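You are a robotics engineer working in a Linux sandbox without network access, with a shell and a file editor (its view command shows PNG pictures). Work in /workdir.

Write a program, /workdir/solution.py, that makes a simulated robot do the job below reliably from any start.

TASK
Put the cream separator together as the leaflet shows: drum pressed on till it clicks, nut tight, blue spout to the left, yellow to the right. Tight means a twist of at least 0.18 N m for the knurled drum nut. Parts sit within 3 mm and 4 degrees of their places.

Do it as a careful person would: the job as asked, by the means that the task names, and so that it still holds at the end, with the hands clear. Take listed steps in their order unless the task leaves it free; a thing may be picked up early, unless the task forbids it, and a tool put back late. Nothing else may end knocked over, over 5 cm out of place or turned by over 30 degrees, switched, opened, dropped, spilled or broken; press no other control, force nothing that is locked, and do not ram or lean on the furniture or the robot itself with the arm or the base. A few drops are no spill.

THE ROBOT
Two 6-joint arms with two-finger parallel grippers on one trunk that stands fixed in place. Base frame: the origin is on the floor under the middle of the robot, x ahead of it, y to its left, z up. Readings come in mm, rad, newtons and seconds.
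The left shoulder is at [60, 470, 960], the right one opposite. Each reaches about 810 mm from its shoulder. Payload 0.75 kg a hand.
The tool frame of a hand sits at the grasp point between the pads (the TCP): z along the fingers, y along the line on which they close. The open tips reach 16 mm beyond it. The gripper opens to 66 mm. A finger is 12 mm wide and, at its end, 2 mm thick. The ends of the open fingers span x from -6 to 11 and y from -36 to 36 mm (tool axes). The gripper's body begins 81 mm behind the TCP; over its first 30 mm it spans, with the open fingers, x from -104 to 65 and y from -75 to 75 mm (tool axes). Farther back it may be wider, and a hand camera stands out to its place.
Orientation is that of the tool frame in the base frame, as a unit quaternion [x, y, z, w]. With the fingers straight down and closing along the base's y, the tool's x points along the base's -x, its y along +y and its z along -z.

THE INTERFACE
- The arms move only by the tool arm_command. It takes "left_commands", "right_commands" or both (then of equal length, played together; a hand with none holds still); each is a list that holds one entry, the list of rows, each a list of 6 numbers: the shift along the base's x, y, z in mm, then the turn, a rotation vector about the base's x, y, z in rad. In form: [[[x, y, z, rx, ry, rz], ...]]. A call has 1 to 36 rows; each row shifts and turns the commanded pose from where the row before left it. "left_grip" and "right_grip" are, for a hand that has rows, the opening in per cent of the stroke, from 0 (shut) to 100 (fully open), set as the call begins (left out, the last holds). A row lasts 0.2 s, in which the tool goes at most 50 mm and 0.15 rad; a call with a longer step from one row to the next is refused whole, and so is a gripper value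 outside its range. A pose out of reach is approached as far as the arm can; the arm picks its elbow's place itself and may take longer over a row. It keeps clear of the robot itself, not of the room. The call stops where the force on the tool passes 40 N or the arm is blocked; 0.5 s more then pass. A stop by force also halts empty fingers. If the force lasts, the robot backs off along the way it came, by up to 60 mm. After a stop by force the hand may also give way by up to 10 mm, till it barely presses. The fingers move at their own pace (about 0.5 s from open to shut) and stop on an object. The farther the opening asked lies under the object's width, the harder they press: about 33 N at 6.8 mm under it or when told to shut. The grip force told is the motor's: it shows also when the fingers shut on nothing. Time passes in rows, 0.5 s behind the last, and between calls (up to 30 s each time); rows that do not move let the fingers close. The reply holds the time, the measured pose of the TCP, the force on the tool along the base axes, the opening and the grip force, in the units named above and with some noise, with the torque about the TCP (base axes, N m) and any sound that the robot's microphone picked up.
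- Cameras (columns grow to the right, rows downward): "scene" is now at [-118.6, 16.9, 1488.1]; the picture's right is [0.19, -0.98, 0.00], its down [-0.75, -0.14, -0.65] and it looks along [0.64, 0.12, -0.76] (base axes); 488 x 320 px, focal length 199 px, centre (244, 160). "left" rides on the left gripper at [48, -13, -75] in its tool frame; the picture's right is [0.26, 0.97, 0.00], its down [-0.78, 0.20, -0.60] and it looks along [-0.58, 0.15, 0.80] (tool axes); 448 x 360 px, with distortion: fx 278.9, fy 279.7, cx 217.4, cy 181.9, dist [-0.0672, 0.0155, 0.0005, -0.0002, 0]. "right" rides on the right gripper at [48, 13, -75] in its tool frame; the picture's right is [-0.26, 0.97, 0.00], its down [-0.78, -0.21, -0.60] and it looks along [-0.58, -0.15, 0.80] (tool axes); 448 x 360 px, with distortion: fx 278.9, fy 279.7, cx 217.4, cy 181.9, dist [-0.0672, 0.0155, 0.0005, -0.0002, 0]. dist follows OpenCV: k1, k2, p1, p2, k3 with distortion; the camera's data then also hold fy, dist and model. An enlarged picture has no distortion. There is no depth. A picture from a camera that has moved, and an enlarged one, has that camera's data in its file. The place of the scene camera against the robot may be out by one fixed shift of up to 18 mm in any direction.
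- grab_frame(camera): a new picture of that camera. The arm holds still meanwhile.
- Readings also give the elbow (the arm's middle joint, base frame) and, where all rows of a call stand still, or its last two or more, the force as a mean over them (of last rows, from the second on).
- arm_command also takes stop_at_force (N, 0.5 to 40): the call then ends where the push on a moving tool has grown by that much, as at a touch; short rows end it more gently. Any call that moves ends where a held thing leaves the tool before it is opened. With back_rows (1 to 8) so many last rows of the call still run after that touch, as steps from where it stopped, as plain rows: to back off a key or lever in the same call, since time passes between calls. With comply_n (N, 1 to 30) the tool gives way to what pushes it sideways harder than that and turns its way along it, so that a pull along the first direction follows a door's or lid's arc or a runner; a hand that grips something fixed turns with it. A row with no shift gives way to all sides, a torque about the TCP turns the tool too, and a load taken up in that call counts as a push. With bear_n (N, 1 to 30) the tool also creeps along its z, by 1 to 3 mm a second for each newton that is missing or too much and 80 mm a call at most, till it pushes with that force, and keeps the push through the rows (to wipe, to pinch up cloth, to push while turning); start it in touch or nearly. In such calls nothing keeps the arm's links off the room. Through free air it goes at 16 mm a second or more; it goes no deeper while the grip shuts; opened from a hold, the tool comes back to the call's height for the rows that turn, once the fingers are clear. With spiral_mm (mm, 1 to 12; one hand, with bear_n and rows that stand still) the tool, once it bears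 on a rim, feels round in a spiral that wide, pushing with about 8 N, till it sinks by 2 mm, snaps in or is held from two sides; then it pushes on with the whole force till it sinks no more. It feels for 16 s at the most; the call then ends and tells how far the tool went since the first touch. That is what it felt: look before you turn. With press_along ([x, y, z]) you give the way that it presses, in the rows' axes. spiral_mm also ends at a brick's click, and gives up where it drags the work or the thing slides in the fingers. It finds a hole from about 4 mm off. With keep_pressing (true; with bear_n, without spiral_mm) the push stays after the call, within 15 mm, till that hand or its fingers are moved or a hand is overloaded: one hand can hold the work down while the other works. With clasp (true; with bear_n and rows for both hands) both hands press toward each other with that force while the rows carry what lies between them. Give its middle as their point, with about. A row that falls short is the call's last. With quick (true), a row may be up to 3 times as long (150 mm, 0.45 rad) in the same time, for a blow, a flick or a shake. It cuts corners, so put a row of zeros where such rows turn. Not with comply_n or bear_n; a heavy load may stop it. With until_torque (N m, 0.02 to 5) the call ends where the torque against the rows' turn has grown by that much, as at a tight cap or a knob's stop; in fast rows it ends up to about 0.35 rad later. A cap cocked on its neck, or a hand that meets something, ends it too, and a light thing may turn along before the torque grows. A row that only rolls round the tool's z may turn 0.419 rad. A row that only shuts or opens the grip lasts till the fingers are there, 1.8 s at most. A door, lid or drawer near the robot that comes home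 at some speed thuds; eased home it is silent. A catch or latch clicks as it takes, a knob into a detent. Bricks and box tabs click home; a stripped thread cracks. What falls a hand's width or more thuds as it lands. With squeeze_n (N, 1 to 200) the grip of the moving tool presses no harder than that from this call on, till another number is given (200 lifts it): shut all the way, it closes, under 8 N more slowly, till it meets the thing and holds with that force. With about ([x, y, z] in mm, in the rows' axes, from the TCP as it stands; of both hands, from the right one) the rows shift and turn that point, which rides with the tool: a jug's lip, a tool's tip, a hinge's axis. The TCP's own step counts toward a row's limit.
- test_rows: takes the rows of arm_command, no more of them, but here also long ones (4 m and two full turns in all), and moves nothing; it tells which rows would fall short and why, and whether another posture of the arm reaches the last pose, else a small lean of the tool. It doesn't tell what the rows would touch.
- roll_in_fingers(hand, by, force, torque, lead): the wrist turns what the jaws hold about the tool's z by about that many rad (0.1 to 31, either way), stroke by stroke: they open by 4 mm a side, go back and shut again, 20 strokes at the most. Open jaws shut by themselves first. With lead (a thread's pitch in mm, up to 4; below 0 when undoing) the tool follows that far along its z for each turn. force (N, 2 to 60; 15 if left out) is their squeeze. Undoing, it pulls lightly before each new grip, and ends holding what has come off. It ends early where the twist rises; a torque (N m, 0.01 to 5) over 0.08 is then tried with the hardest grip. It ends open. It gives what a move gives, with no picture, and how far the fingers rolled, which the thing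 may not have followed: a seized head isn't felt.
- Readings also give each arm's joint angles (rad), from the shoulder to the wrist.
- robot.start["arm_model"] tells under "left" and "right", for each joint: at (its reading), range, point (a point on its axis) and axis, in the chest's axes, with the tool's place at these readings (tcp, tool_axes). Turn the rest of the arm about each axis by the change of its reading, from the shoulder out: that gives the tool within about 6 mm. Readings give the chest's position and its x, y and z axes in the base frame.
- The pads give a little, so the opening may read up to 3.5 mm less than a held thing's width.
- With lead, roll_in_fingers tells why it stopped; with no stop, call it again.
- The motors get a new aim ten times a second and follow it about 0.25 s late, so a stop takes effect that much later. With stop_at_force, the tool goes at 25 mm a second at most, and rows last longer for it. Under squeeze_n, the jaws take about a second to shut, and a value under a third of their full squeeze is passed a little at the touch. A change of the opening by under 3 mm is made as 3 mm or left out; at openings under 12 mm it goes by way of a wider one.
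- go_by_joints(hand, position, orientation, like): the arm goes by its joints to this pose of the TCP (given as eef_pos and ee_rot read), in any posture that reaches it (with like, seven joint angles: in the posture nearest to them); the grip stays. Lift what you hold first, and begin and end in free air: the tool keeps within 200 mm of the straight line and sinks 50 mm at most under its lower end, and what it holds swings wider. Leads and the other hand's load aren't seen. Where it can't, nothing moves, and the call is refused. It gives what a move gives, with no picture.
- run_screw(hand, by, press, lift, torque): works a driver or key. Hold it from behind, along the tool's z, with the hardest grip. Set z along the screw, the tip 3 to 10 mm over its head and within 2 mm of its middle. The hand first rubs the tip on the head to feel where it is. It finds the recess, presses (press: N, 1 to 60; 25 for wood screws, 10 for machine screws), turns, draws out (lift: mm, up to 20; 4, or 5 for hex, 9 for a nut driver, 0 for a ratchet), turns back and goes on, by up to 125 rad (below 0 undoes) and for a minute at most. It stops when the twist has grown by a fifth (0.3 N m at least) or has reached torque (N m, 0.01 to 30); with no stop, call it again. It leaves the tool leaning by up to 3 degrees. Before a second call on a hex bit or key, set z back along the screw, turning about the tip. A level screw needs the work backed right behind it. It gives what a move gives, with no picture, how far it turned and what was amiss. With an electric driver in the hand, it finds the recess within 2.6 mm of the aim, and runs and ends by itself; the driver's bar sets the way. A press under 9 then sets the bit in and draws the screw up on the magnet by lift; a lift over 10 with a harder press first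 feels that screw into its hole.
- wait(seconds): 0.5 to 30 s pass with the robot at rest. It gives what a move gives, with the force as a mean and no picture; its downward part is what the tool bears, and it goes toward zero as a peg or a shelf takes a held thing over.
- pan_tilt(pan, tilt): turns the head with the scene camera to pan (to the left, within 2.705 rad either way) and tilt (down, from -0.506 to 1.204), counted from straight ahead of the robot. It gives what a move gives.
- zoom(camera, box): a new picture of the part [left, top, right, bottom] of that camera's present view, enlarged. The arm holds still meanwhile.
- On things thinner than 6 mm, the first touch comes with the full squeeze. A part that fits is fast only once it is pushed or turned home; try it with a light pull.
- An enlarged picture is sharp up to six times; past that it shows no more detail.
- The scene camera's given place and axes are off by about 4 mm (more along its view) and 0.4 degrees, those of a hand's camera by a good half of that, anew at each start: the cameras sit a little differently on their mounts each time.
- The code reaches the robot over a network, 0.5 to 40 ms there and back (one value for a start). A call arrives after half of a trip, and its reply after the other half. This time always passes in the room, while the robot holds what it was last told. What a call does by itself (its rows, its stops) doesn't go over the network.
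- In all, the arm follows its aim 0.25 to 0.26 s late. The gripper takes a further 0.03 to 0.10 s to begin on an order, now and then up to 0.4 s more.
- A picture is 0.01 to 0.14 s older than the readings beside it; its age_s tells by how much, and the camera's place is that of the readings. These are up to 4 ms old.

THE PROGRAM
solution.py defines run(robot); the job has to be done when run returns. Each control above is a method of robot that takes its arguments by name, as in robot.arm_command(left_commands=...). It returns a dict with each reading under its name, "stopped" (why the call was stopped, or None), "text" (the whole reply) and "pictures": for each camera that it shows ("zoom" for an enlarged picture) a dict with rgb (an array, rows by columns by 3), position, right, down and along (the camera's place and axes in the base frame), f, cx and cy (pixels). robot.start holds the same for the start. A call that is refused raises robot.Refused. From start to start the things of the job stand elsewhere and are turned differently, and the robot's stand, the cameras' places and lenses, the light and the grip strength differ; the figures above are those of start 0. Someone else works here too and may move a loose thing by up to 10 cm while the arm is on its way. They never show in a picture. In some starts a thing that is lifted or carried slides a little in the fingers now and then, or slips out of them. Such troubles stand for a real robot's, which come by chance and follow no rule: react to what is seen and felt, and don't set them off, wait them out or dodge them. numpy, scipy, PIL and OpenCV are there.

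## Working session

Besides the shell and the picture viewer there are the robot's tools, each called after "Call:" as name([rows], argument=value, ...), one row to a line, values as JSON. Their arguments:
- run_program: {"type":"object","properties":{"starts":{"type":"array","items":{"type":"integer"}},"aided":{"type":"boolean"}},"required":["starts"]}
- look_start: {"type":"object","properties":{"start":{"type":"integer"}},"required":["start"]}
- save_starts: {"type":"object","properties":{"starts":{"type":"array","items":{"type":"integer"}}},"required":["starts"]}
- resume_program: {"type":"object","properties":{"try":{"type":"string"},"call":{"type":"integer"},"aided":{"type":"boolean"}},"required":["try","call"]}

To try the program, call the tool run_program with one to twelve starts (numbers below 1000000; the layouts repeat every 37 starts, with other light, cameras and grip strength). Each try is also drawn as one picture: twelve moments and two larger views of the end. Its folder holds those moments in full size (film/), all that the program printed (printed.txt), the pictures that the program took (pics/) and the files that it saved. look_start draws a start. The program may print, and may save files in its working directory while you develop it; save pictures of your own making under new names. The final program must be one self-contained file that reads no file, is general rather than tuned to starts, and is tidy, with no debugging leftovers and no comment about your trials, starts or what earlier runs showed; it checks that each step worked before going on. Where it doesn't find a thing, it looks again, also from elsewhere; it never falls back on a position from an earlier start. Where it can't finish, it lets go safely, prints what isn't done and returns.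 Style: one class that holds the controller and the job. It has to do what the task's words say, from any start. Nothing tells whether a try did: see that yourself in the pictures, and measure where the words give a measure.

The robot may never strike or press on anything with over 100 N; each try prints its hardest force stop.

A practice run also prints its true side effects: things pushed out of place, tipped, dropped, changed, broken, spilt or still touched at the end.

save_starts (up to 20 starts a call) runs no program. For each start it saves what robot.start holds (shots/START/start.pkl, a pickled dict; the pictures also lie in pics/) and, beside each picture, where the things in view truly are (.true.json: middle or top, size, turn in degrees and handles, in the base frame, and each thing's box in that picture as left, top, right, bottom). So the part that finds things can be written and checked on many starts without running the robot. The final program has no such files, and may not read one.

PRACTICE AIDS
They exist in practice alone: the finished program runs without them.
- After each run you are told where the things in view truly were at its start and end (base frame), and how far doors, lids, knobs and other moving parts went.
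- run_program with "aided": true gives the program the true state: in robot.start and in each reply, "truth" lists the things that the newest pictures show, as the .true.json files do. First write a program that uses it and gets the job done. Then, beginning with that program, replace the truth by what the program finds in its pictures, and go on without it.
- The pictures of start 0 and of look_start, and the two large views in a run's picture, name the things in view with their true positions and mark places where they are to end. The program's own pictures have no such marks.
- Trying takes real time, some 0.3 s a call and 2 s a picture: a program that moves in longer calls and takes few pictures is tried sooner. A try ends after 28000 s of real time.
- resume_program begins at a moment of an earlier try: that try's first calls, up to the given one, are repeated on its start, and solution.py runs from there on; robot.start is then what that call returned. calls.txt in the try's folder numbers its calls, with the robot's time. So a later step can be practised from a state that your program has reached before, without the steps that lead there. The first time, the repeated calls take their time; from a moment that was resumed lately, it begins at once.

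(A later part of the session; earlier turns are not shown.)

```bash
cd /workdir; ls; wc -l src/*.py sep.py; df -h /workdir | tail -1; nproc
```

```text
__pycache__
build.py
bundle.pkl
collect.py
dev.py
ed.py
ev.sh
fit0.py
fit1.py
fr4.py
full.py
jl.py
kin.py
lg.sh
lib0.py
mont.py
mosaic.py
nutlog.py
off.py
old
pics
runs
sep.py
sf.py
shapes0.py
shots
solution.py
src
start0
t1.py
t10.py
t11.py
t12.py
t13.py
t14.py
t15.py
t16.py
t17.py
t18.py
t19.py
t2.py
t20.py
t21.py
t22.py
t23.py
t24.py
t25.py
t26.py
t27.py
t28.py
t29.py
t3.py
t30.py
t4.py
t5.py
t6.py
t6b.py
t7.py
t8.py
t9.py
tab2.py
tq.py
trk.py
v
   148 src/a_head.py
   170 src/b_shapes.py
   101 src/c_pictures.py
   122 src/d_consts.py
   115 src/e_state.py
   110 src/f_fit.py
   154 src/g_find.py
   154 src/h_motion.py
   124 src/i_plan.py
   232 src/j_look.py
   483 src/k_job.py
  1913 sep.py
  3826 total
/dev/vda        252G   26G   56G  32% /
2
```

```bash
cd /workdir; cat src/a_head.py src/b_shapes.py src/c_pictures.py src/d_consts.py
```

```text
"""Puts the cream separator together, guided by the head camera and both hand cameras.

Lengths are in mm, angles in rad, poses are 4 x 4 matrices. One filter holds everything that is
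uncertain (camera errors, arm errors, the poses of the parts) and is fed by matching the outlines
of the parts' shapes against the edges in the pictures.
"""
import functools
import itertools
from types import SimpleNamespace as Record

import cv2
import numpy as np
from numpy.linalg import inv, norm
from scipy.spatial import ConvexHull, cKDTree
from scipy.spatial.transform import Rotation

PI = np.pi
UP = np.array([0.0, 0.0, 1.0])


# ---------------------------------------------------------------- poses

def frame(shift=(0, 0, 0), turn=(0, 0, 0)):
    pose = np.eye(4)
    pose[:3, :3] = cv2.Rodrigues(np.array(turn, float))[0]
    pose[:3, 3] = shift
    return pose


def twist(step):
    return frame(step[:3], step[3:])


def untwist(pose):
    return np.r_[pose[:3, 3], Rotation.from_matrix(pose[:3, :3]).as_rotvec()]


def about(axis, angle):
    """Turns about a coordinate axis, for one angle or an array of them."""
    i, j = (axis + 1) % 3, (axis + 2) % 3
    pose = np.zeros(np.shape(angle) + (4, 4))
    pose[..., axis, axis] = pose[..., 3, 3] = 1
    pose[..., i, i] = pose[..., j, j] = np.cos(angle)
    pose[..., j, i] = np.sin(angle)
    pose[..., i, j] = -np.sin(angle)
    return pose


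def moved(pose, points):
    return points @ pose[:3, :3].T + pose[:3, 3]


def raised(pose, height):
    return frame(height * UP) @ pose


def unit(vectors):
    return vectors / (norm(vectors, axis=-1, keepdims=True) + 1e-12)


def lean(pose):
    return np.arccos(np.clip(pose[2, 2], -1, 1))


def yaw(pose):
    return np.arctan2(pose[1, 0], pose[0, 0])


def turned_like(pose, other):
    """A pose turned about its own z as far as another one is."""
    return pose @ about(2, yaw(inv(pose) @ other))


def tool_pointing(heading, tilt):
    """The tool turned to a heading and tilted outward from straight down, closing level."""
    return about(2, heading) @ about(1, PI - tilt)


# ---------------------------------------------------------------- the arms

SHOULDERS = {"left": (60, 470, 960), "right": (60, -470, 960)}
OTHER = {"left": "right", "right": "left"}
SIDE = {"left": 1, "right": -1}
UPPER_ARM, FOREARM, WRIST_TO_TCP, ELBOW_BEND = 305.9, 300.0, 199.7, 0.1964
FLANGE = frame((WRIST_TO_TCP, 0, 0), (0, PI / 2, 0))
JOINT_AXES = (2, 1, 1, 0, 1, 2)
JOINT_LOW = np.array([-2.0, -1.5, 0.42, -2.6, 0.2, -2.7])
JOINT_HIGH = np.array([2.0, 1.2, 2.8, 2.6, 2.1, 2.7])
JOINT_GIVE = np.array([2.8, 2.8, 2.8, 12, 10, 10]) / 1000      # rad per N m
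JOINT_PLAY = np.array([4.3, 4, 7, 2.5, 2, 4.5]) / 1000         # rad that friction holds back
STROKE = 66.0
TRUNK_FRONT, TRUNK_TOP = 190.0, 850.0


def link_frames(q):
    """The frames of the six links in the shoulder's axes; the last is the tool's."""
    waist = about(2, q[0])
    upper = waist @ about(1, q[1] + ELBOW_BEND - PI / 2)
    fore = upper @ frame((UPPER_ARM, 0, 0), (0, q[2] - ELBOW_BEND, 0))
    roll = fore @ frame((FOREARM, 0, 0), (q[3], 0, 0))
    pitch = roll @ about(1, q[4])
    return [waist, upper, fore, roll, pitch, pitch @ about(0, q[5]) @ FLANGE]


def joint_angles(tool):
    """Joint angles for tool poses in the shoulder's axes; out of reach gives a straight elbow."""
    wrist = tool[..., :3, 3] - WRIST_TO_TCP * tool[..., :3, 2]
    span = norm(wrist, axis=-1)
    rise = np.arcsin(wrist[..., 2] / span)
    waist = np.arctan2(wrist[..., 1], wrist[..., 0])
    inner, outer = (np.arccos(np.clip((a * a + span ** 2 - b * b) / (2 * a * span), -1, 1))
                    for a, b in ((UPPER_ARM, FOREARM), (FOREARM, UPPER_ARM)))
    rest = about(1, rise - outer) @ about(2, -waist) @ tool @ inv(FLANGE)
    return np.stack([waist, PI / 2 - ELBOW_BEND - rise - inner, inner + outer + ELBOW_BEND,
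                     np.arctan2(rest[..., 1, 0], -rest[..., 2, 0]),
                     np.arccos(np.clip(rest[..., 0, 0], -1, 1)),
                     np.arctan2(rest[..., 0, 1], rest[..., 0, 2])], -1)


def joint_torques(links, point, force, first=6):
    """What a force (N) at a point does to the first so many joints, in N m."""
    axes = np.array([link[:3, k] for link, k in zip(links, JOINT_AXES)])
    arms = point - np.array([link[:3, 3] for link in links])
    return (np.cross(arms, force) * axes).sum(1) * (np.arange(6) < first) / 1000


def weight_torques(links):
    masses = ((0.8, 1, (153, 0, 0)), (0.9, 2, (180, 0, 0)), (0.7, 5, (-8, 0, -115)))
    return sum(joint_torques(links, moved(links[k], np.array(centre)), -9.81 * mass * UP, k + 1)
               for mass, k, centre in masses)


def bearing(hand, pose):
    """The heading from a hand's shoulder to a pose."""
    return np.arctan2(*(pose[:2, 3] - SHOULDERS[hand][:2])[::-1])


def within_range(q, slack=0.0):
    return ((q > JOINT_LOW - slack) & (q < JOINT_HIGH + slack)).all(-1)


def strain(q):
    """How awkward postures are; infinite beyond the joints' ranges."""
    stretch = (q[..., 1] - 1.1) / 0.05, (0.95 - q[..., 2]) / 0.3, (0.56 - q[..., 2]) / 0.06, (0.6 - q[..., 4]) / 0.3
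    cost = (np.maximum(0, stretch) ** 2).sum(0) + 0.5 * q[..., 3] ** 2 + 0.15 * q[..., 5] ** 2
    return np.where(within_range(q), cost, np.inf)


# ---------------------------------------------------------------- shapes

def thinned(points, step):
    """About one point for each cube of the given size, in shuffled order."""
    kept = np.unique(np.round(points / step).astype(int), axis=0, return_index=True)[1]
    return points[np.random.default_rng(0).permutation(kept)]


def lathe(profile, place=np.eye(4)):
    """A body of revolution from (radius, height, whether the crease there shows as an edge)."""
    profile = np.array(profile, float)
    corners, rings = profile[:, :2], []
    for a, b in zip(corners, corners[1:]):
        for r, z in np.linspace(a, b, int(norm(b - a) / 1.5) + 2):
            angles = np.linspace(0, 2 * PI, int(r * 4.2) + 2)
            rings.append(np.c_[r * np.cos(angles), r * np.sin(angles), np.full(len(angles), z)])
    middle = (corners[:, 1].min() + corners[:, 1].max()) / 2
    return Record(profile=corners, creases=np.flatnonzero(profile[:, 2]), planes=None, place=place,
                  skin=moved(place, np.vstack(rings)), centre=middle * UP,
                  size=norm(corners - (0, middle), axis=1).max())


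def block(*sections, step=1.5, rounding=0.0):
    """The convex body around rectangles, each (z, x from, x to, y from, y to)."""
    corners = np.array([(x, y, s[0]) for s in sections for x in s[1:3] for y in s[3:5]], float)
    hull, skin = ConvexHull(corners), []
    for triangle in corners[hull.simplices]:
        n = int(norm(triangle - triangle[[1, 2, 0]], axis=1).max() / step) + 1
        i, j = np.triu_indices(n + 1)
        skin.append(np.c_[i, j - i, n - j] / n @ triangle)
    centre = corners.mean(0)
    return Record(corners=corners, planes=np.unique(hull.equations.round(5), axis=0), place=np.eye(4),
                  skin=np.vstack([thinned(np.vstack(skin), step), corners]), centre=centre,
                  size=norm(corners - centre, axis=1).max(), rounding=rounding)


def box(x, y, z, step=1.5, rounding=0.0):
    return block((z[0], *x, *y), (z[1], *x, *y), step=step, rounding=rounding)


def tube(length):
    return lathe([(0, 0, 0), (9.3, 0, 0), (9.3, length, 1), (0, length, 0)],
                 frame((0, -60.5, 18), (PI / 2 + 6.7 / length, 0, 0)))


def tray(hole, length):
    """A spout: a ring-shaped tray with a tube."""
    return [lathe([(hole, 6.5, 0), (54.5, 0, 0), (54.5, 6.3, 0), (60, 6.3, 1), (60, 32.1, 1), (57.1, 32.1, 1),
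                   (57.1, 9.5, 0), (hole + 3.3, 9.5, 0), (hole + 3.3, 22.2, 1), (hole, 22.2, 1), (hole, 6.5, 1)]),
            tube(length)]


TABLE, BOARD_THICKNESS = 750.0, 8.0
BOARD_HALF = np.array([165.0, 400.0])
SHAPES = {
    "board": [box((-165, 165), (-400, 400), (-0.1, 0), 10)],
    "leaflet": [box((0, 2), (-211, 211), (0, 300), 3)],
    "holder": [lathe([(6.6, 0, 0), (18.5, 0, 1), (18.5, 20, 1), (6.6, 20, 1), (6.6, 0, 0)])],
    "motor": [lathe([(0, 0, 0), (72.6, 0, 0), (76.2, 8, 1), (76, 20.7, 0), (68.7, 70.8, 0), (65, 95, 0),
                     (60, 100.2, 1), (60, 118.1, 1), (57.3, 118.1, 1), (57.3, 100.2, 0), (11.6, 100.2, 0),
                     (11.6, 106.5, 1), (5, 106.5, 0), (5, 123, 0), (3.8, 124.5, 1), (0, 124.5, 0)])],
    "drum": [lathe([(0, 0, 0), (28.8, 0, 1), (28.8, 12, 1), (25, 12, 0), (11.2, 34, 1), (7, 34, 0),
                    (7, 56, 1), (5.1, 56, 0), (5.1, 69, 1), (0, 69, 0)])],
    "cone": [lathe([(24, 0, 0), (25.9, 0, 1), (13.8, 20, 0), (10.7, 20, 0), (10.7, 34, 1), (7.5, 34, 1),
                    (7.5, 18, 0), (24, 0, 0)])],
    "cover": [lathe([(27, 0, 0), (29.1, 0, 1), (29.1, 7.6, 1), (17.6, 28.2, 1), (17.6, 43, 0), (16.6, 44.1, 1),
                     (7.5, 44.1, 1), (7.5, 28, 0), (27, 0, 0)])],
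    "nut": [lathe([(6.3, 0, 0), (14.4, 0, 1), (14.4, 10.9, 0), (13.7, 12, 1), (6.3, 12, 1), (6.3, 0, 0)])],
    "blue spout": tray(31.7, 79.5),
    "yellow spout": tray(21.8, 64.8),
    "chamber": [lathe([(0, 0, 0), (54.5, 0, 0), (54.5, 6.5, 0), (60, 6.5, 1), (60, 42.1, 1), (57.1, 42.1, 1),
                       (57.1, 12, 0), (26.3, 12, 0), (26.3, 24, 1), (23.5, 24, 1), (23.5, 16, 0), (0, 16, 0)])],
    "float": [lathe([(0, 0, 0), (19.6, 0, 0), (21.6, 2, 1), (21.6, 16, 1), (19.6, 18.1, 1), (3.9, 18.1, 0),
                     (3.9, 22, 0), (3, 23.1, 1), (0, 23.1, 0)])],
    "bowl": [lathe([(0, 0, 0), (54.7, 0, 1), (54.7, 6.5, 0), (57.1, 6.5, 0), (91.8, 42.1, 1), (91.8, 84, 1),
                    (88.1, 84, 1), (88.1, 42.8, 1), (57, 10.2, 1), (11.8, 10.2, 0), (11.8, 26.3, 1), (7.8, 26.3, 1),
                    (7.8, 8, 0), (0, 8, 0)])],
    "stopper": [lathe([(0, 0, 0), (5.7, 0, 1), (5.7, 18.5, 0), (10, 18.5, 1), (10, 22.3, 1), (4.85, 22.3, 0),
                       (4.85, 86.8, 0), (0, 86.8, 0)]), box((-21.7, 21.7), (-5.8, 5.8), (86.8, 104.2), rounding=2.5)],
}

SKINS = {name: np.vstack([body.skin for body in bodies]) for name, bodies in SHAPES.items()}
SPARSE = {name: thinned(skin, 5) for name, skin in SKINS.items()}
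DENSE = {name: thinned(skin, 2.5) for name, skin in SKINS.items()}
ROUND = [name for name, bodies in SHAPES.items() if len(bodies) == 1 and bodies[0].planes is None]

# The hand in tool axes. A finger's pad lies at y = 0.
FINGER = block((16, -1, 8, 0, 2), (0, -6, 11, 0, 8), (-20, -15, 16, 0, 17), (-50, -35, 26, 0, 27),
               (-78, -30, 32, 0, 29), step=4)
FINGER_UNDERSIDE = np.array([10.0, 0, 5])
PAD = block((16, -1, 8, 0, 0.1), (0, -6, 11, 0, 0.1), (-5, -8, 12, 0, 0.1), step=1).skin
PALM = [block((-100, -20, 15, -76, 76), (-76, -20, 15, -76, 76), step=6),
        box((-38, 33), (-35, 35), (-100, -76), 6), box((-40, 18), (-28, 28), (-140, -100), 6),
        box((-112, -40), (-25, 25), (-140, -93), 6), box((-35, 35), (-35, 35), (-215, -140), 8)]
CAMERA_CASE = {"left": box((33, 65), (-24, -3), (-93, -73), 5), "right": box((33, 65), (3, 24), (-93, -73), 5)}
CAMERA_MOUNT = {"left": ((48, -13, -75), (-0.58, 0.15, 0.8)), "right": ((48, 13, -75), (-0.58, -0.15, 0.8))}
ARM_LINK = box((-40, 320), (-40, 40), (-40, 40), 12)


def touches(hand, tool, opening, points):
    """Whether a hand comes too close to any of the points."""
    local = moved(inv(tool), points)
    beside = np.c_[local[:, 0], abs(local[:, 1]) - opening / 2, local[:, 2]]
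    tests = [(FINGER, beside, 2.0)] + [(body, local, 5.0) for body in PALM + [CAMERA_CASE[hand]]]
    return any((body.planes[:, :3] @ spots.T + body.planes[:, 3:]).max(0).min() < margin
               for body, spots, margin in tests)


def outline(body, eye, step):
    """Points on a body's creases and silhouette seen from eye, with tangents and surface normals."""
    if body.planes is not None:
        parts = [np.zeros((0, 9))]
        for a, b in itertools.combinations(body.corners, 2):
            outward = np.sign((a + b) / 2 - body.centre) * (a == b)
            if np.count_nonzero(outward) == 2 and np.count_nonzero(outward * (eye - a) > 0) == 1:
                n = int(np.clip(norm(b - a) / step, 1, 120))
                across = unit(np.cross(b - a, eye - a))
                inset = body.rounding * (outward - across * np.sign(across @ outward))
                points = a - inset + np.outer((np.arange(n) + 0.5) / n, b - a)
                normal = unit(outward) + inset / 0.4
                parts.append(np.c_[points, np.tile(np.r_[unit(b - a), normal], (n, 1))])
        return np.split(np.vstack(parts), 3, axis=1)
    corners = body.profile
    along = unit(np.diff(corners, axis=0))
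    outward = along[:, ::-1] * (1, -1)
    at_corner = unit(np.r_[outward[:1], outward] + np.r_[outward, outward[-1:]])
    bearing, rows = np.arctan2(eye[1], eye[0]), [np.zeros((0, 8))]
    for i in body.creases:
        n = int(np.clip(2 * PI * corners[i, 0] / step, 8, 100))
        rows.append(np.c_[bearing + (np.arange(n) + 0.5) * 2 * PI / n,
                          np.tile([*corners[i], 0, 0, *at_corner[i], 1], (n, 1))])
    for a, b, direction, normal in zip(corners, corners[1:], along, outward):
        if b[1] - a[1] > 2:
            grazing = (a[0] + direction[0] / direction[1] * (eye[2] - a[1])) / (norm(eye[:2]) + 1e-6)
            if abs(grazing) < 0.98:
                n = int(np.clip(norm(b - a) / step, 1, 25))
                places = a + np.outer((np.arange(n) + 0.5) / n, b - a)
                rows += [np.c_[np.full(n, bearing + side * np.arccos(grazing)), places,
                               np.tile([*direction, *normal, 0], (n, 1))] for side in (1, -1)]
    rows = np.vstack(rows)
    c, s = np.cos(rows[:, 0]), np.sin(rows[:, 0])
    points, tangents, normals = (np.c_[rows[:, k] * c, rows[:, k] * s, rows[:, k + 1]] for k in (1, 3, 5))
    return points, tangents + rows[:, 7:] * np.c_[-s, c, 0 * c], normals


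def hides(body, points, eye, margin):
    """Which points a body hides from the eye; all in the body's axes."""
    rays = eye - points
    share = np.clip(((body.centre - points) * rays).sum(1) / (rays ** 2).sum(1), 0, 1)
    near = norm(points + share[:, None] * rays - body.centre, axis=1) < body.size + margin
    if not near.any():
        return near
    p, d = points[near], rays[near]
    if body.planes is not None:
        rate = d @ body.planes[:, :3].T + 1e-9
        t = (margin - p @ body.planes[:, :3].T - body.planes[:, 3]) / rate
        near[near] = np.where(rate < 0, t, 0).max(1).clip(0) < np.where(rate > 0, t, 1).min(1).clip(None, 1)
        return near
    (r0, z0), (dr, dz) = body.profile[:-1].T, np.diff(body.profile, axis=0).T
    dz = np.where(abs(dz) < 1e-3, 1e-3, dz)
    radius, growth = r0 + dr / dz * (p[:, 2:] - z0), dr / dz * d[:, 2:]
    a = (d[:, :2] ** 2).sum(1)[:, None] - growth ** 2 + 1e-12
    b = (p[:, :2] * d[:, :2]).sum(1)[:, None] - radius * growth
    square = b * b - a * ((p[:, :2] ** 2).sum(1)[:, None] - radius ** 2)
    t = (np.multiply.outer((1, -1), np.sqrt(abs(square))) - b) / a
    part = (p[:, 2:] + t * d[:, 2:] - z0) / dz
    near[near] = ((square > 0) & (t > 0) & (t < 1) & (part >= 0) & (part <= 1)).any((0, 2))
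    return near


# ---------------------------------------------------------------- pictures

def picture(camera, shot):
    """A camera's picture with its lens data and a field that holds the direction of its edges."""
    given = frame(shot["position"], Rotation.from_matrix(
        np.c_[shot["right"], shot["down"], shot["along"]]).as_rotvec())
    rgb = np.ascontiguousarray(shot["rgb"][..., :3])
    tones = np.sqrt(rgb.astype(np.float32) / 255 + 0.02)
    tones = cv2.GaussianBlur(2 * tones - tones.mean(2, keepdims=True), (0, 0), 0.8)
    smooth = cv2.GaussianBlur(tones, (0, 0), 0.6)
    slope = (cv2.Sobel(smooth, -1, 1, 0) + 1j * cv2.Sobel(smooth, -1, 0, 1)) / 8
    field = (slope ** 2).sum(2)
    power, across = abs(field), np.angle(field) / 2
    rows, columns = np.indices(power.shape, np.float32)
    noise = np.sqrt(np.median(power[power > 0])) if power.any() else 1.0
    for side in (1, -1):
        field *= power >= cv2.remap(power, columns + side * np.cos(across), rows + side * np.sin(across),
                                    cv2.INTER_LINEAR)
    return Record(camera=camera, given=given, rgb=rgb, tones=tones, noise=noise, blurred={},
                  field=(field / (power + (4 * noise) ** 2)).astype(np.complex64),
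                  size=np.array(power.shape[::-1]), bend=shot.get("dist", (0, 0))[:2],
                  focal=np.array([shot["f"], shot.get("fy", shot["f"])]),
                  centre=np.array([shot["cx"], shot["cy"]]) - 0.5)


def project(pic, points):
    flat = points[..., :2] / np.maximum(points[..., 2:], 1)
    square = np.minimum((flat ** 2).sum(-1, keepdims=True), 2)
    return flat * (1 + pic.bend[0] * square + pic.bend[1] * square ** 2) * pic.focal + pic.centre


def in_picture(pic, points):
    pixels = project(pic, points)
    return (points[:, 2] > 25) & ((pixels > 3) & (pixels < pic.size - 4)).all(1)


def trace(pic, camera, points, tangents):
    """Pixels of outline points, the outline's normals there, and the pixels' rate per mm of shift."""
    local = moved(inv(camera), points)
    pixels = project(pic, local)
    rates = np.stack([project(pic, local + 0.01 * axis) - pixels for axis in camera[:3, :3]], -1) / 0.01
    along = unit((rates @ tangents[..., None])[..., 0])
    return pixels, along[:, ::-1] * (1, -1), rates


def agreement(pic, pixels, normals, blur):
    """How well edges run along outlines, summed over their points; pixels is points x 2 x trials."""
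    if blur not in pic.blurred:
        pairs = pic.field.view(np.float32).reshape(pic.field.shape + (2,))
        field = (cv2.GaussianBlur(pairs, (0, 0), blur) * np.float32(2.5 * blur)).view(np.complex64)[..., 0]
        field[[0, -1]] = field[:, [0, -1]] = 0
        pic.blurred[blur] = (field / np.maximum(abs(field), 1)).ravel()
    columns, rows = ((pixels[:, k] + 0.5).astype(np.int32).clip(0, pic.size[k] - 1) for k in (0, 1))
    wanted = ((normals[:, 0] - 1j * normals[:, 1]) ** 2).astype(np.complex64)
    return (wanted @ pic.blurred[blur][rows * pic.size[0] + columns]).real


def nearest_edges(pic, pixels, normals, reach):
    """The distance along each normal to the likeliest edge, and how clear that edge is."""
    offsets = np.arange(-int(reach) - 2, int(reach) + 2.01, 0.5)
    line = pixels[:, None] + offsets[:, None] * normals[:, None]
    aside = 1.5 * normals[:, None, ::-1] * (1, -1)
    before, middle, after = (cv2.remap(pic.tones, (line + k * aside).astype(np.float32), None, cv2.INTER_LINEAR,
                                       borderMode=cv2.BORDER_REPLICATE) for k in (-1, 0, 1))
    profile = (before + middle + after) / 3
    slope = norm(profile[:, 2:] - profile[:, :-2], axis=2)
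    left, peak, right, offsets = slope[:, :-2], slope[:, 1:-1], slope[:, 2:], offsets[2:-2]
    crosswise = norm(after - before, axis=2)[:, 2:-2] / 3
    clear = peak / (peak + 4 * pic.noise) * (
        (peak >= left) & (peak > right) & (peak > 2.5 * pic.noise) & (peak > 2 * crosswise))
    best = np.arange(len(pixels)), (clear * np.exp(-(offsets / reach) ** 2)).argmax(1)
    shift = 0.25 * (left[best] - right[best]) / (left[best] - 2 * peak[best] + right[best] - 1e-9)
    return offsets[best[1]] + shift.clip(-0.25, 0.25), clear[best]


def unhidden(points, eye, obstacles):
    seen = np.ones(len(points), bool)
    for body, to_body, margin in obstacles:
        if seen.any():
            seen[seen] = ~hides(body, moved(to_body, points[seen]), moved(to_body, eye), margin)
    return seen


def as_obstacles(bodies, pose):
    return [(body, inv(pose @ body.place), 0.0) for body in bodies]


def visible_outline(pic, camera, bodies, pose, obstacles, spacing=5):
    """The outline points of a part that a camera sees, and their tangents, in the part's axes."""
    eye, found = moved(inv(pose), camera[:3, 3]), []
    for body in bodies:
        step = spacing * norm(eye - moved(body.place, body.centre)) / pic.focal[0]
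        points, tangents, normals = outline(body, moved(inv(body.place), eye), step)
        found.append(np.c_[moved(body.place, points), tangents @ body.place[:3, :3].T,
                           moved(body.place, points + 0.4 * normals)])
    found = np.vstack(found)
    found = found[in_picture(pic, moved(inv(camera) @ pose, found[:, :3]))]
    found = found[unhidden(moved(pose, found[:, 6:]), camera[:3, 3], obstacles)]
    return found[:, :3], found[:, 3:6]


# ---------------------------------------------------------------- the job

# The parts in the leaflet's order, each with the height of its foot over the motor's when it is on.
SEATS = {"drum": 106.5, "cone": 122.0, "cover": 118.0, "nut": 162.0, "blue spout": 112.0, "yellow spout": 138.0,
         "chamber": 164.0, "float": 180.0, "bowl": 200.0, "stopper": 208.2}
GUIDES = {"cone": "drum", "cover": "drum", "nut": "drum", "yellow spout": "blue spout", "chamber": "yellow spout",
          "float": "chamber", "bowl": "chamber", "stopper": "bowl"}     # what centres a part, if not the motor
HEADINGS = {"blue spout": PI, "yellow spout": 0.0, "stopper": PI / 2}
# How far over its seat a part first meets a close fit.
GATES = {"drum": 18, "cone": 24, "cover": 16, "nut": 3, "blue spout": 14, "yellow spout": 7, "chamber": 7,
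         "float": 4, "bowl": 6, "stopper": 18}
# Where round parts are held: distance of the place from the axis, its width, the opening for it,
# the height of the fingers' lowest point and of the place's top, and what speaks against it.
HOLDS = {"drum": [(0, 13.8, 34, 37, 55.7, 0)], "cone": [(0, 21.6, 40, 22.5, 34, 0)],
         "cover": [(0, 34.6, 53, 30.5, 43, 0)], "nut": [(0, 28.8, 46, 2.5, 11, 0)],
         "blue spout": [(58.5, 3, 22, 15, 32, 0)],
         "yellow spout": [(0, 50.2, 65, 13, 22.2, 0), (58.5, 3, 24, 15, 32, 0.5)],
         "chamber": [(58.6, 3, 26, 22, 42.3, 0)],
         "float": [(0, 43.2, 57, 9, 16, 0), (0, 8, 22, 20.2, 23.1, 6)], "bowl": [(90, 3.8, 30, 57, 83.5, 0)]}
TIGHT_FITS = {"drum": 2.5, "stopper": 15.0}     # parts that have to be pressed home, from how far over their seats
FLOAT_DROP = 4.0                        # how far the float may fall where the fingers can't follow it
THREAD, PITCH = 10.7, 1.75              # how far the nut is screwed down, in all and with each turn
TIGHT = 0.21                            # N m
LIGHT_GRIP, FIRM_GRIP = 8, 200          # limits for the squeeze, N
HOLD_DOWN = 22.0                        # N
RIM_PLACE = (-42, 0, 118.1)             # midway between where the open fingers lie on the motor's rim
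LABEL_WIDTH = 1.05                      # the angle that the label spans on the motor
SQUEEZES = {"cone": 4}                  # N, for parts that give in a hard grip
BY_SIZE = ("bowl", "yellow spout", "blue spout", "chamber", "drum", "cover", "cone", "float", "nut", "stopper")
SPOUTS = ("blue spout", "yellow spout")
WIDE = (*SPOUTS, "chamber", "bowl")
STACK = list(SEATS)[4:]                 # the parts that sit loosely on each other
LYING = [about(0, 1.63), about(0, 1.41) @ about(2, PI / 2)]      # the stopper, its handle flat or on end
TIPPED = {"drum": [1.96], "cone": [1.99], "cover": [1.88], "nut": [PI / 2], "float": [PI / 2]}
DIRECT = 11.0                           # the cost up to which a part goes to its seat in one move
FIT = (2.2, 2.0, 2.8, 2.5)              # what a seated part may be off: mm sideways and upward, lean and turn
OFF_AXIS = {"bowl": 1.4, "stopper": 3.0}        # the stopper has no play in the bowl, so that has to be well centred
TURNS = about(2, np.radians(np.arange(0, 360, 10)))
PARKED = {hand: np.array([0.25 * side, -0.55, 1.95, 0, 1.6, 0]) for hand, side in SIDE.items()}
# Ways out of a narrow place: how far up, and how far back toward the shoulder.
EXITS = ((0, 0), (25, 0), (50, 0), (50, 40), (90, 0), (90, 50), (90, 110), (140, 0), (140, 70), (140, 150), (200, 0),
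         (200, 100), (200, 200), (270, 120), (30, 100))
MAP_CORNER, MAP_CELL, MAP_SHAPE = np.array([0.0, -900.0]), 2.0, (520, 900)

SCENE_ERROR = (12, 12, 12, 0.008, 0.008, 0.008)
ARM_ERRORS = {"joints": (0.025, 0.025, 0.025, 0.06, 0.06, 0.06), "base": (15, 15, 12, 0.01, 0.01, 0.01),
              "mount": (2.5, 2.5, 2.5, 0.004, 0.004, 0.004), "slack": (0.6, 0.6, 0.6, 0.003, 0.003, 0.003)}
# Log colours against the board's: brightness, red over blue, green over both.
COLOURS = {"motor": (0.32, -0.42, -0.05), "drum": (-0.24, -0.46, -0.06), "cone": (-0.48, -0.55, 0.31),
           "cover": (-0.2, -0.4, -0.06), "nut": (-0.22, 0.41, 0.13), "blue spout": (-0.33, -1.11, -0.07),
           "yellow spout": (-0.24, 0.41, 0.24), "chamber": (0.23, -0.41, -0.04), "float": (0.44, -0.5, -0.07),
           "bowl": (-0.12, -0.55, -0.07), "stopper": (-0.7, -0.6, -0.07), "leaflet": (0.2, -0.5, -0.06)}
MATCHED, WELL_MATCHED = 0.4, 0.55       # share of an outline that lies on edges
# How far a part may have shifted and turned unseen: at rest, and in the hand (tool axes).
RESTING = (0.5, 0.5, 0.2, 0.004, 0.004, 0.004)
NUDGED = (6.0, 6.0, 2.0, 0.03, 0.03, 0.08)
MISJUDGED = (6.0, 6.0, 6.0, 0.03, 0.03, 0.08)
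RELEASED = (1.0, 1.0, 2.5, 0.02, 0.02, 0.0)
GRIPPED = (2.0, 0.4, 2.0, 0.015, 0.04, 0.015)
HELD = (0.3, 0.1, 0.3, 0.003, 0.01, 0.003)
SLIPPED = (4.0, 0.5, 4.0, 0.04, 0.15, 0.04)
SLID = (12.0, 0.5, 12.0, 0.04, 0.3, 0.04)
DROPPED = (10.0, 10.0, 6.0, 0.15, 0.15, 0.1)
SCREWED = (0.1, 0.1, 0.6, 0.003, 0.003, 0.0)
CREPT = (0.3, 0.3, 0.0, 0.0, 0.0, 0.0)  # the motor, on the board
SHEAR = 0.5                             # a part of the stack, on the one under it


class Stuck(Exception):
    """The job can't go on."""


def round_grips(name):
    for radius, width, opening, floor, top, cost in HOLDS[name]:
        for tilt in np.radians(np.arange(0, 70 if radius else 115, 7.5)):
            pad = moved(tool_pointing(0, tilt), PAD)
            reach = pad[pad[:, 2] < pad[:, 2].min() + top - floor, 0]
            middle = (reach.min() + reach.max()) / 2 if radius else reach.mean()
            for side in {radius, -radius}:
                tools = TURNS @ frame((-middle, side, floor - pad[:, 2].min())) @ tool_pointing(0, tilt)
                yield Record(tools=tools, ready=tools, width=width, opening=opening, wall=radius, slewed=False,
                             cost=cost + 1.5 * tilt ** 2)


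def stopper_grips():
    """Across the handle, along it, or by the stem. From a slewed hand the stopper turns into the grip."""
    places = [((0, 0, 96), 12, 36 + 0.4 * abs(slew), 0, slew, abs(slew) / 5) for slew in range(-48, 49, 8)]
    places += [((-14, 0, 96), 12, 26 + 0.2 * abs(slew), 0, slew, 3 + abs(slew) / 5) for slew in range(-48, 49, 6)]
    places += [((0, 0, 96), 44, 64, 90 + turn, 0, 0.5 + abs(turn) / 6) for turn in (0, -14, 14, -25, 25)]
    places += [((0, 0, height), 9, 26, turn, 0, 3) for height in (70, 52, 34) for turn in range(0, 180, 15)]
    for (place, width, opening, turn, slew, cost), depth in itertools.product(places, (8, 3.5)):
        for tilt in np.radians(np.arange(0, 100, 5) if place[2] > 90 else np.arange(45, 136, 7.5)):
            tools, ready = (about(2, np.radians([turn, turn + 180])) @ frame(place) @ tool_pointing(heading, tilt)
                            @ frame((-3.5, 0, depth - 16)) for heading in (0, np.radians(slew)))
            yield Record(tools=tools, ready=ready, width=width, opening=opening, wall=0, slewed=slew != 0,
                         cost=cost + 0.5 * tilt ** 2 + (depth < 8))


def tube_grips(name):
    """Across the end of a spout's tube, to turn it where it sits."""
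    body = SHAPES[name][1]
    end = moved(body.place, (body.profile[-1, 1] - 9) * UP)
    for tilt, roll in itertools.product(np.radians(np.arange(20, 80, 10)), np.radians(np.arange(-45, 46, 15))):
        tools = frame(end, (0, roll, 0)) @ tool_pointing(PI / 2, tilt) @ TURNS[::18] @ frame((-3, 0, -4))
        yield Record(tools=tools, ready=tools, width=18.6, opening=38, wall=0, slewed=False,
                     cost=(tilt - 1) ** 2 + 3 * roll ** 2)


@functools.lru_cache(maxsize=None)
def grips_of(name, covered=False):
    """The kinds of grip on a part: tool poses in its axes at several turns, ready to shut and when shut."""
    if covered and name in SPOUTS:
        return list(tube_grips(name))
    return [kind for kind in (stopper_grips() if name == "stopper" else round_grips(name))
            if kind.wall or not touches("left", kind.tools[0], kind.width + 6, DENSE[name])]


def map_cells(points):
    cells = ((points[:, :2] - MAP_CORNER) / MAP_CELL).astype(int).clip(0, np.subtract(MAP_SHAPE, 1))
    return cells[:, 0], cells[:, 1]
```

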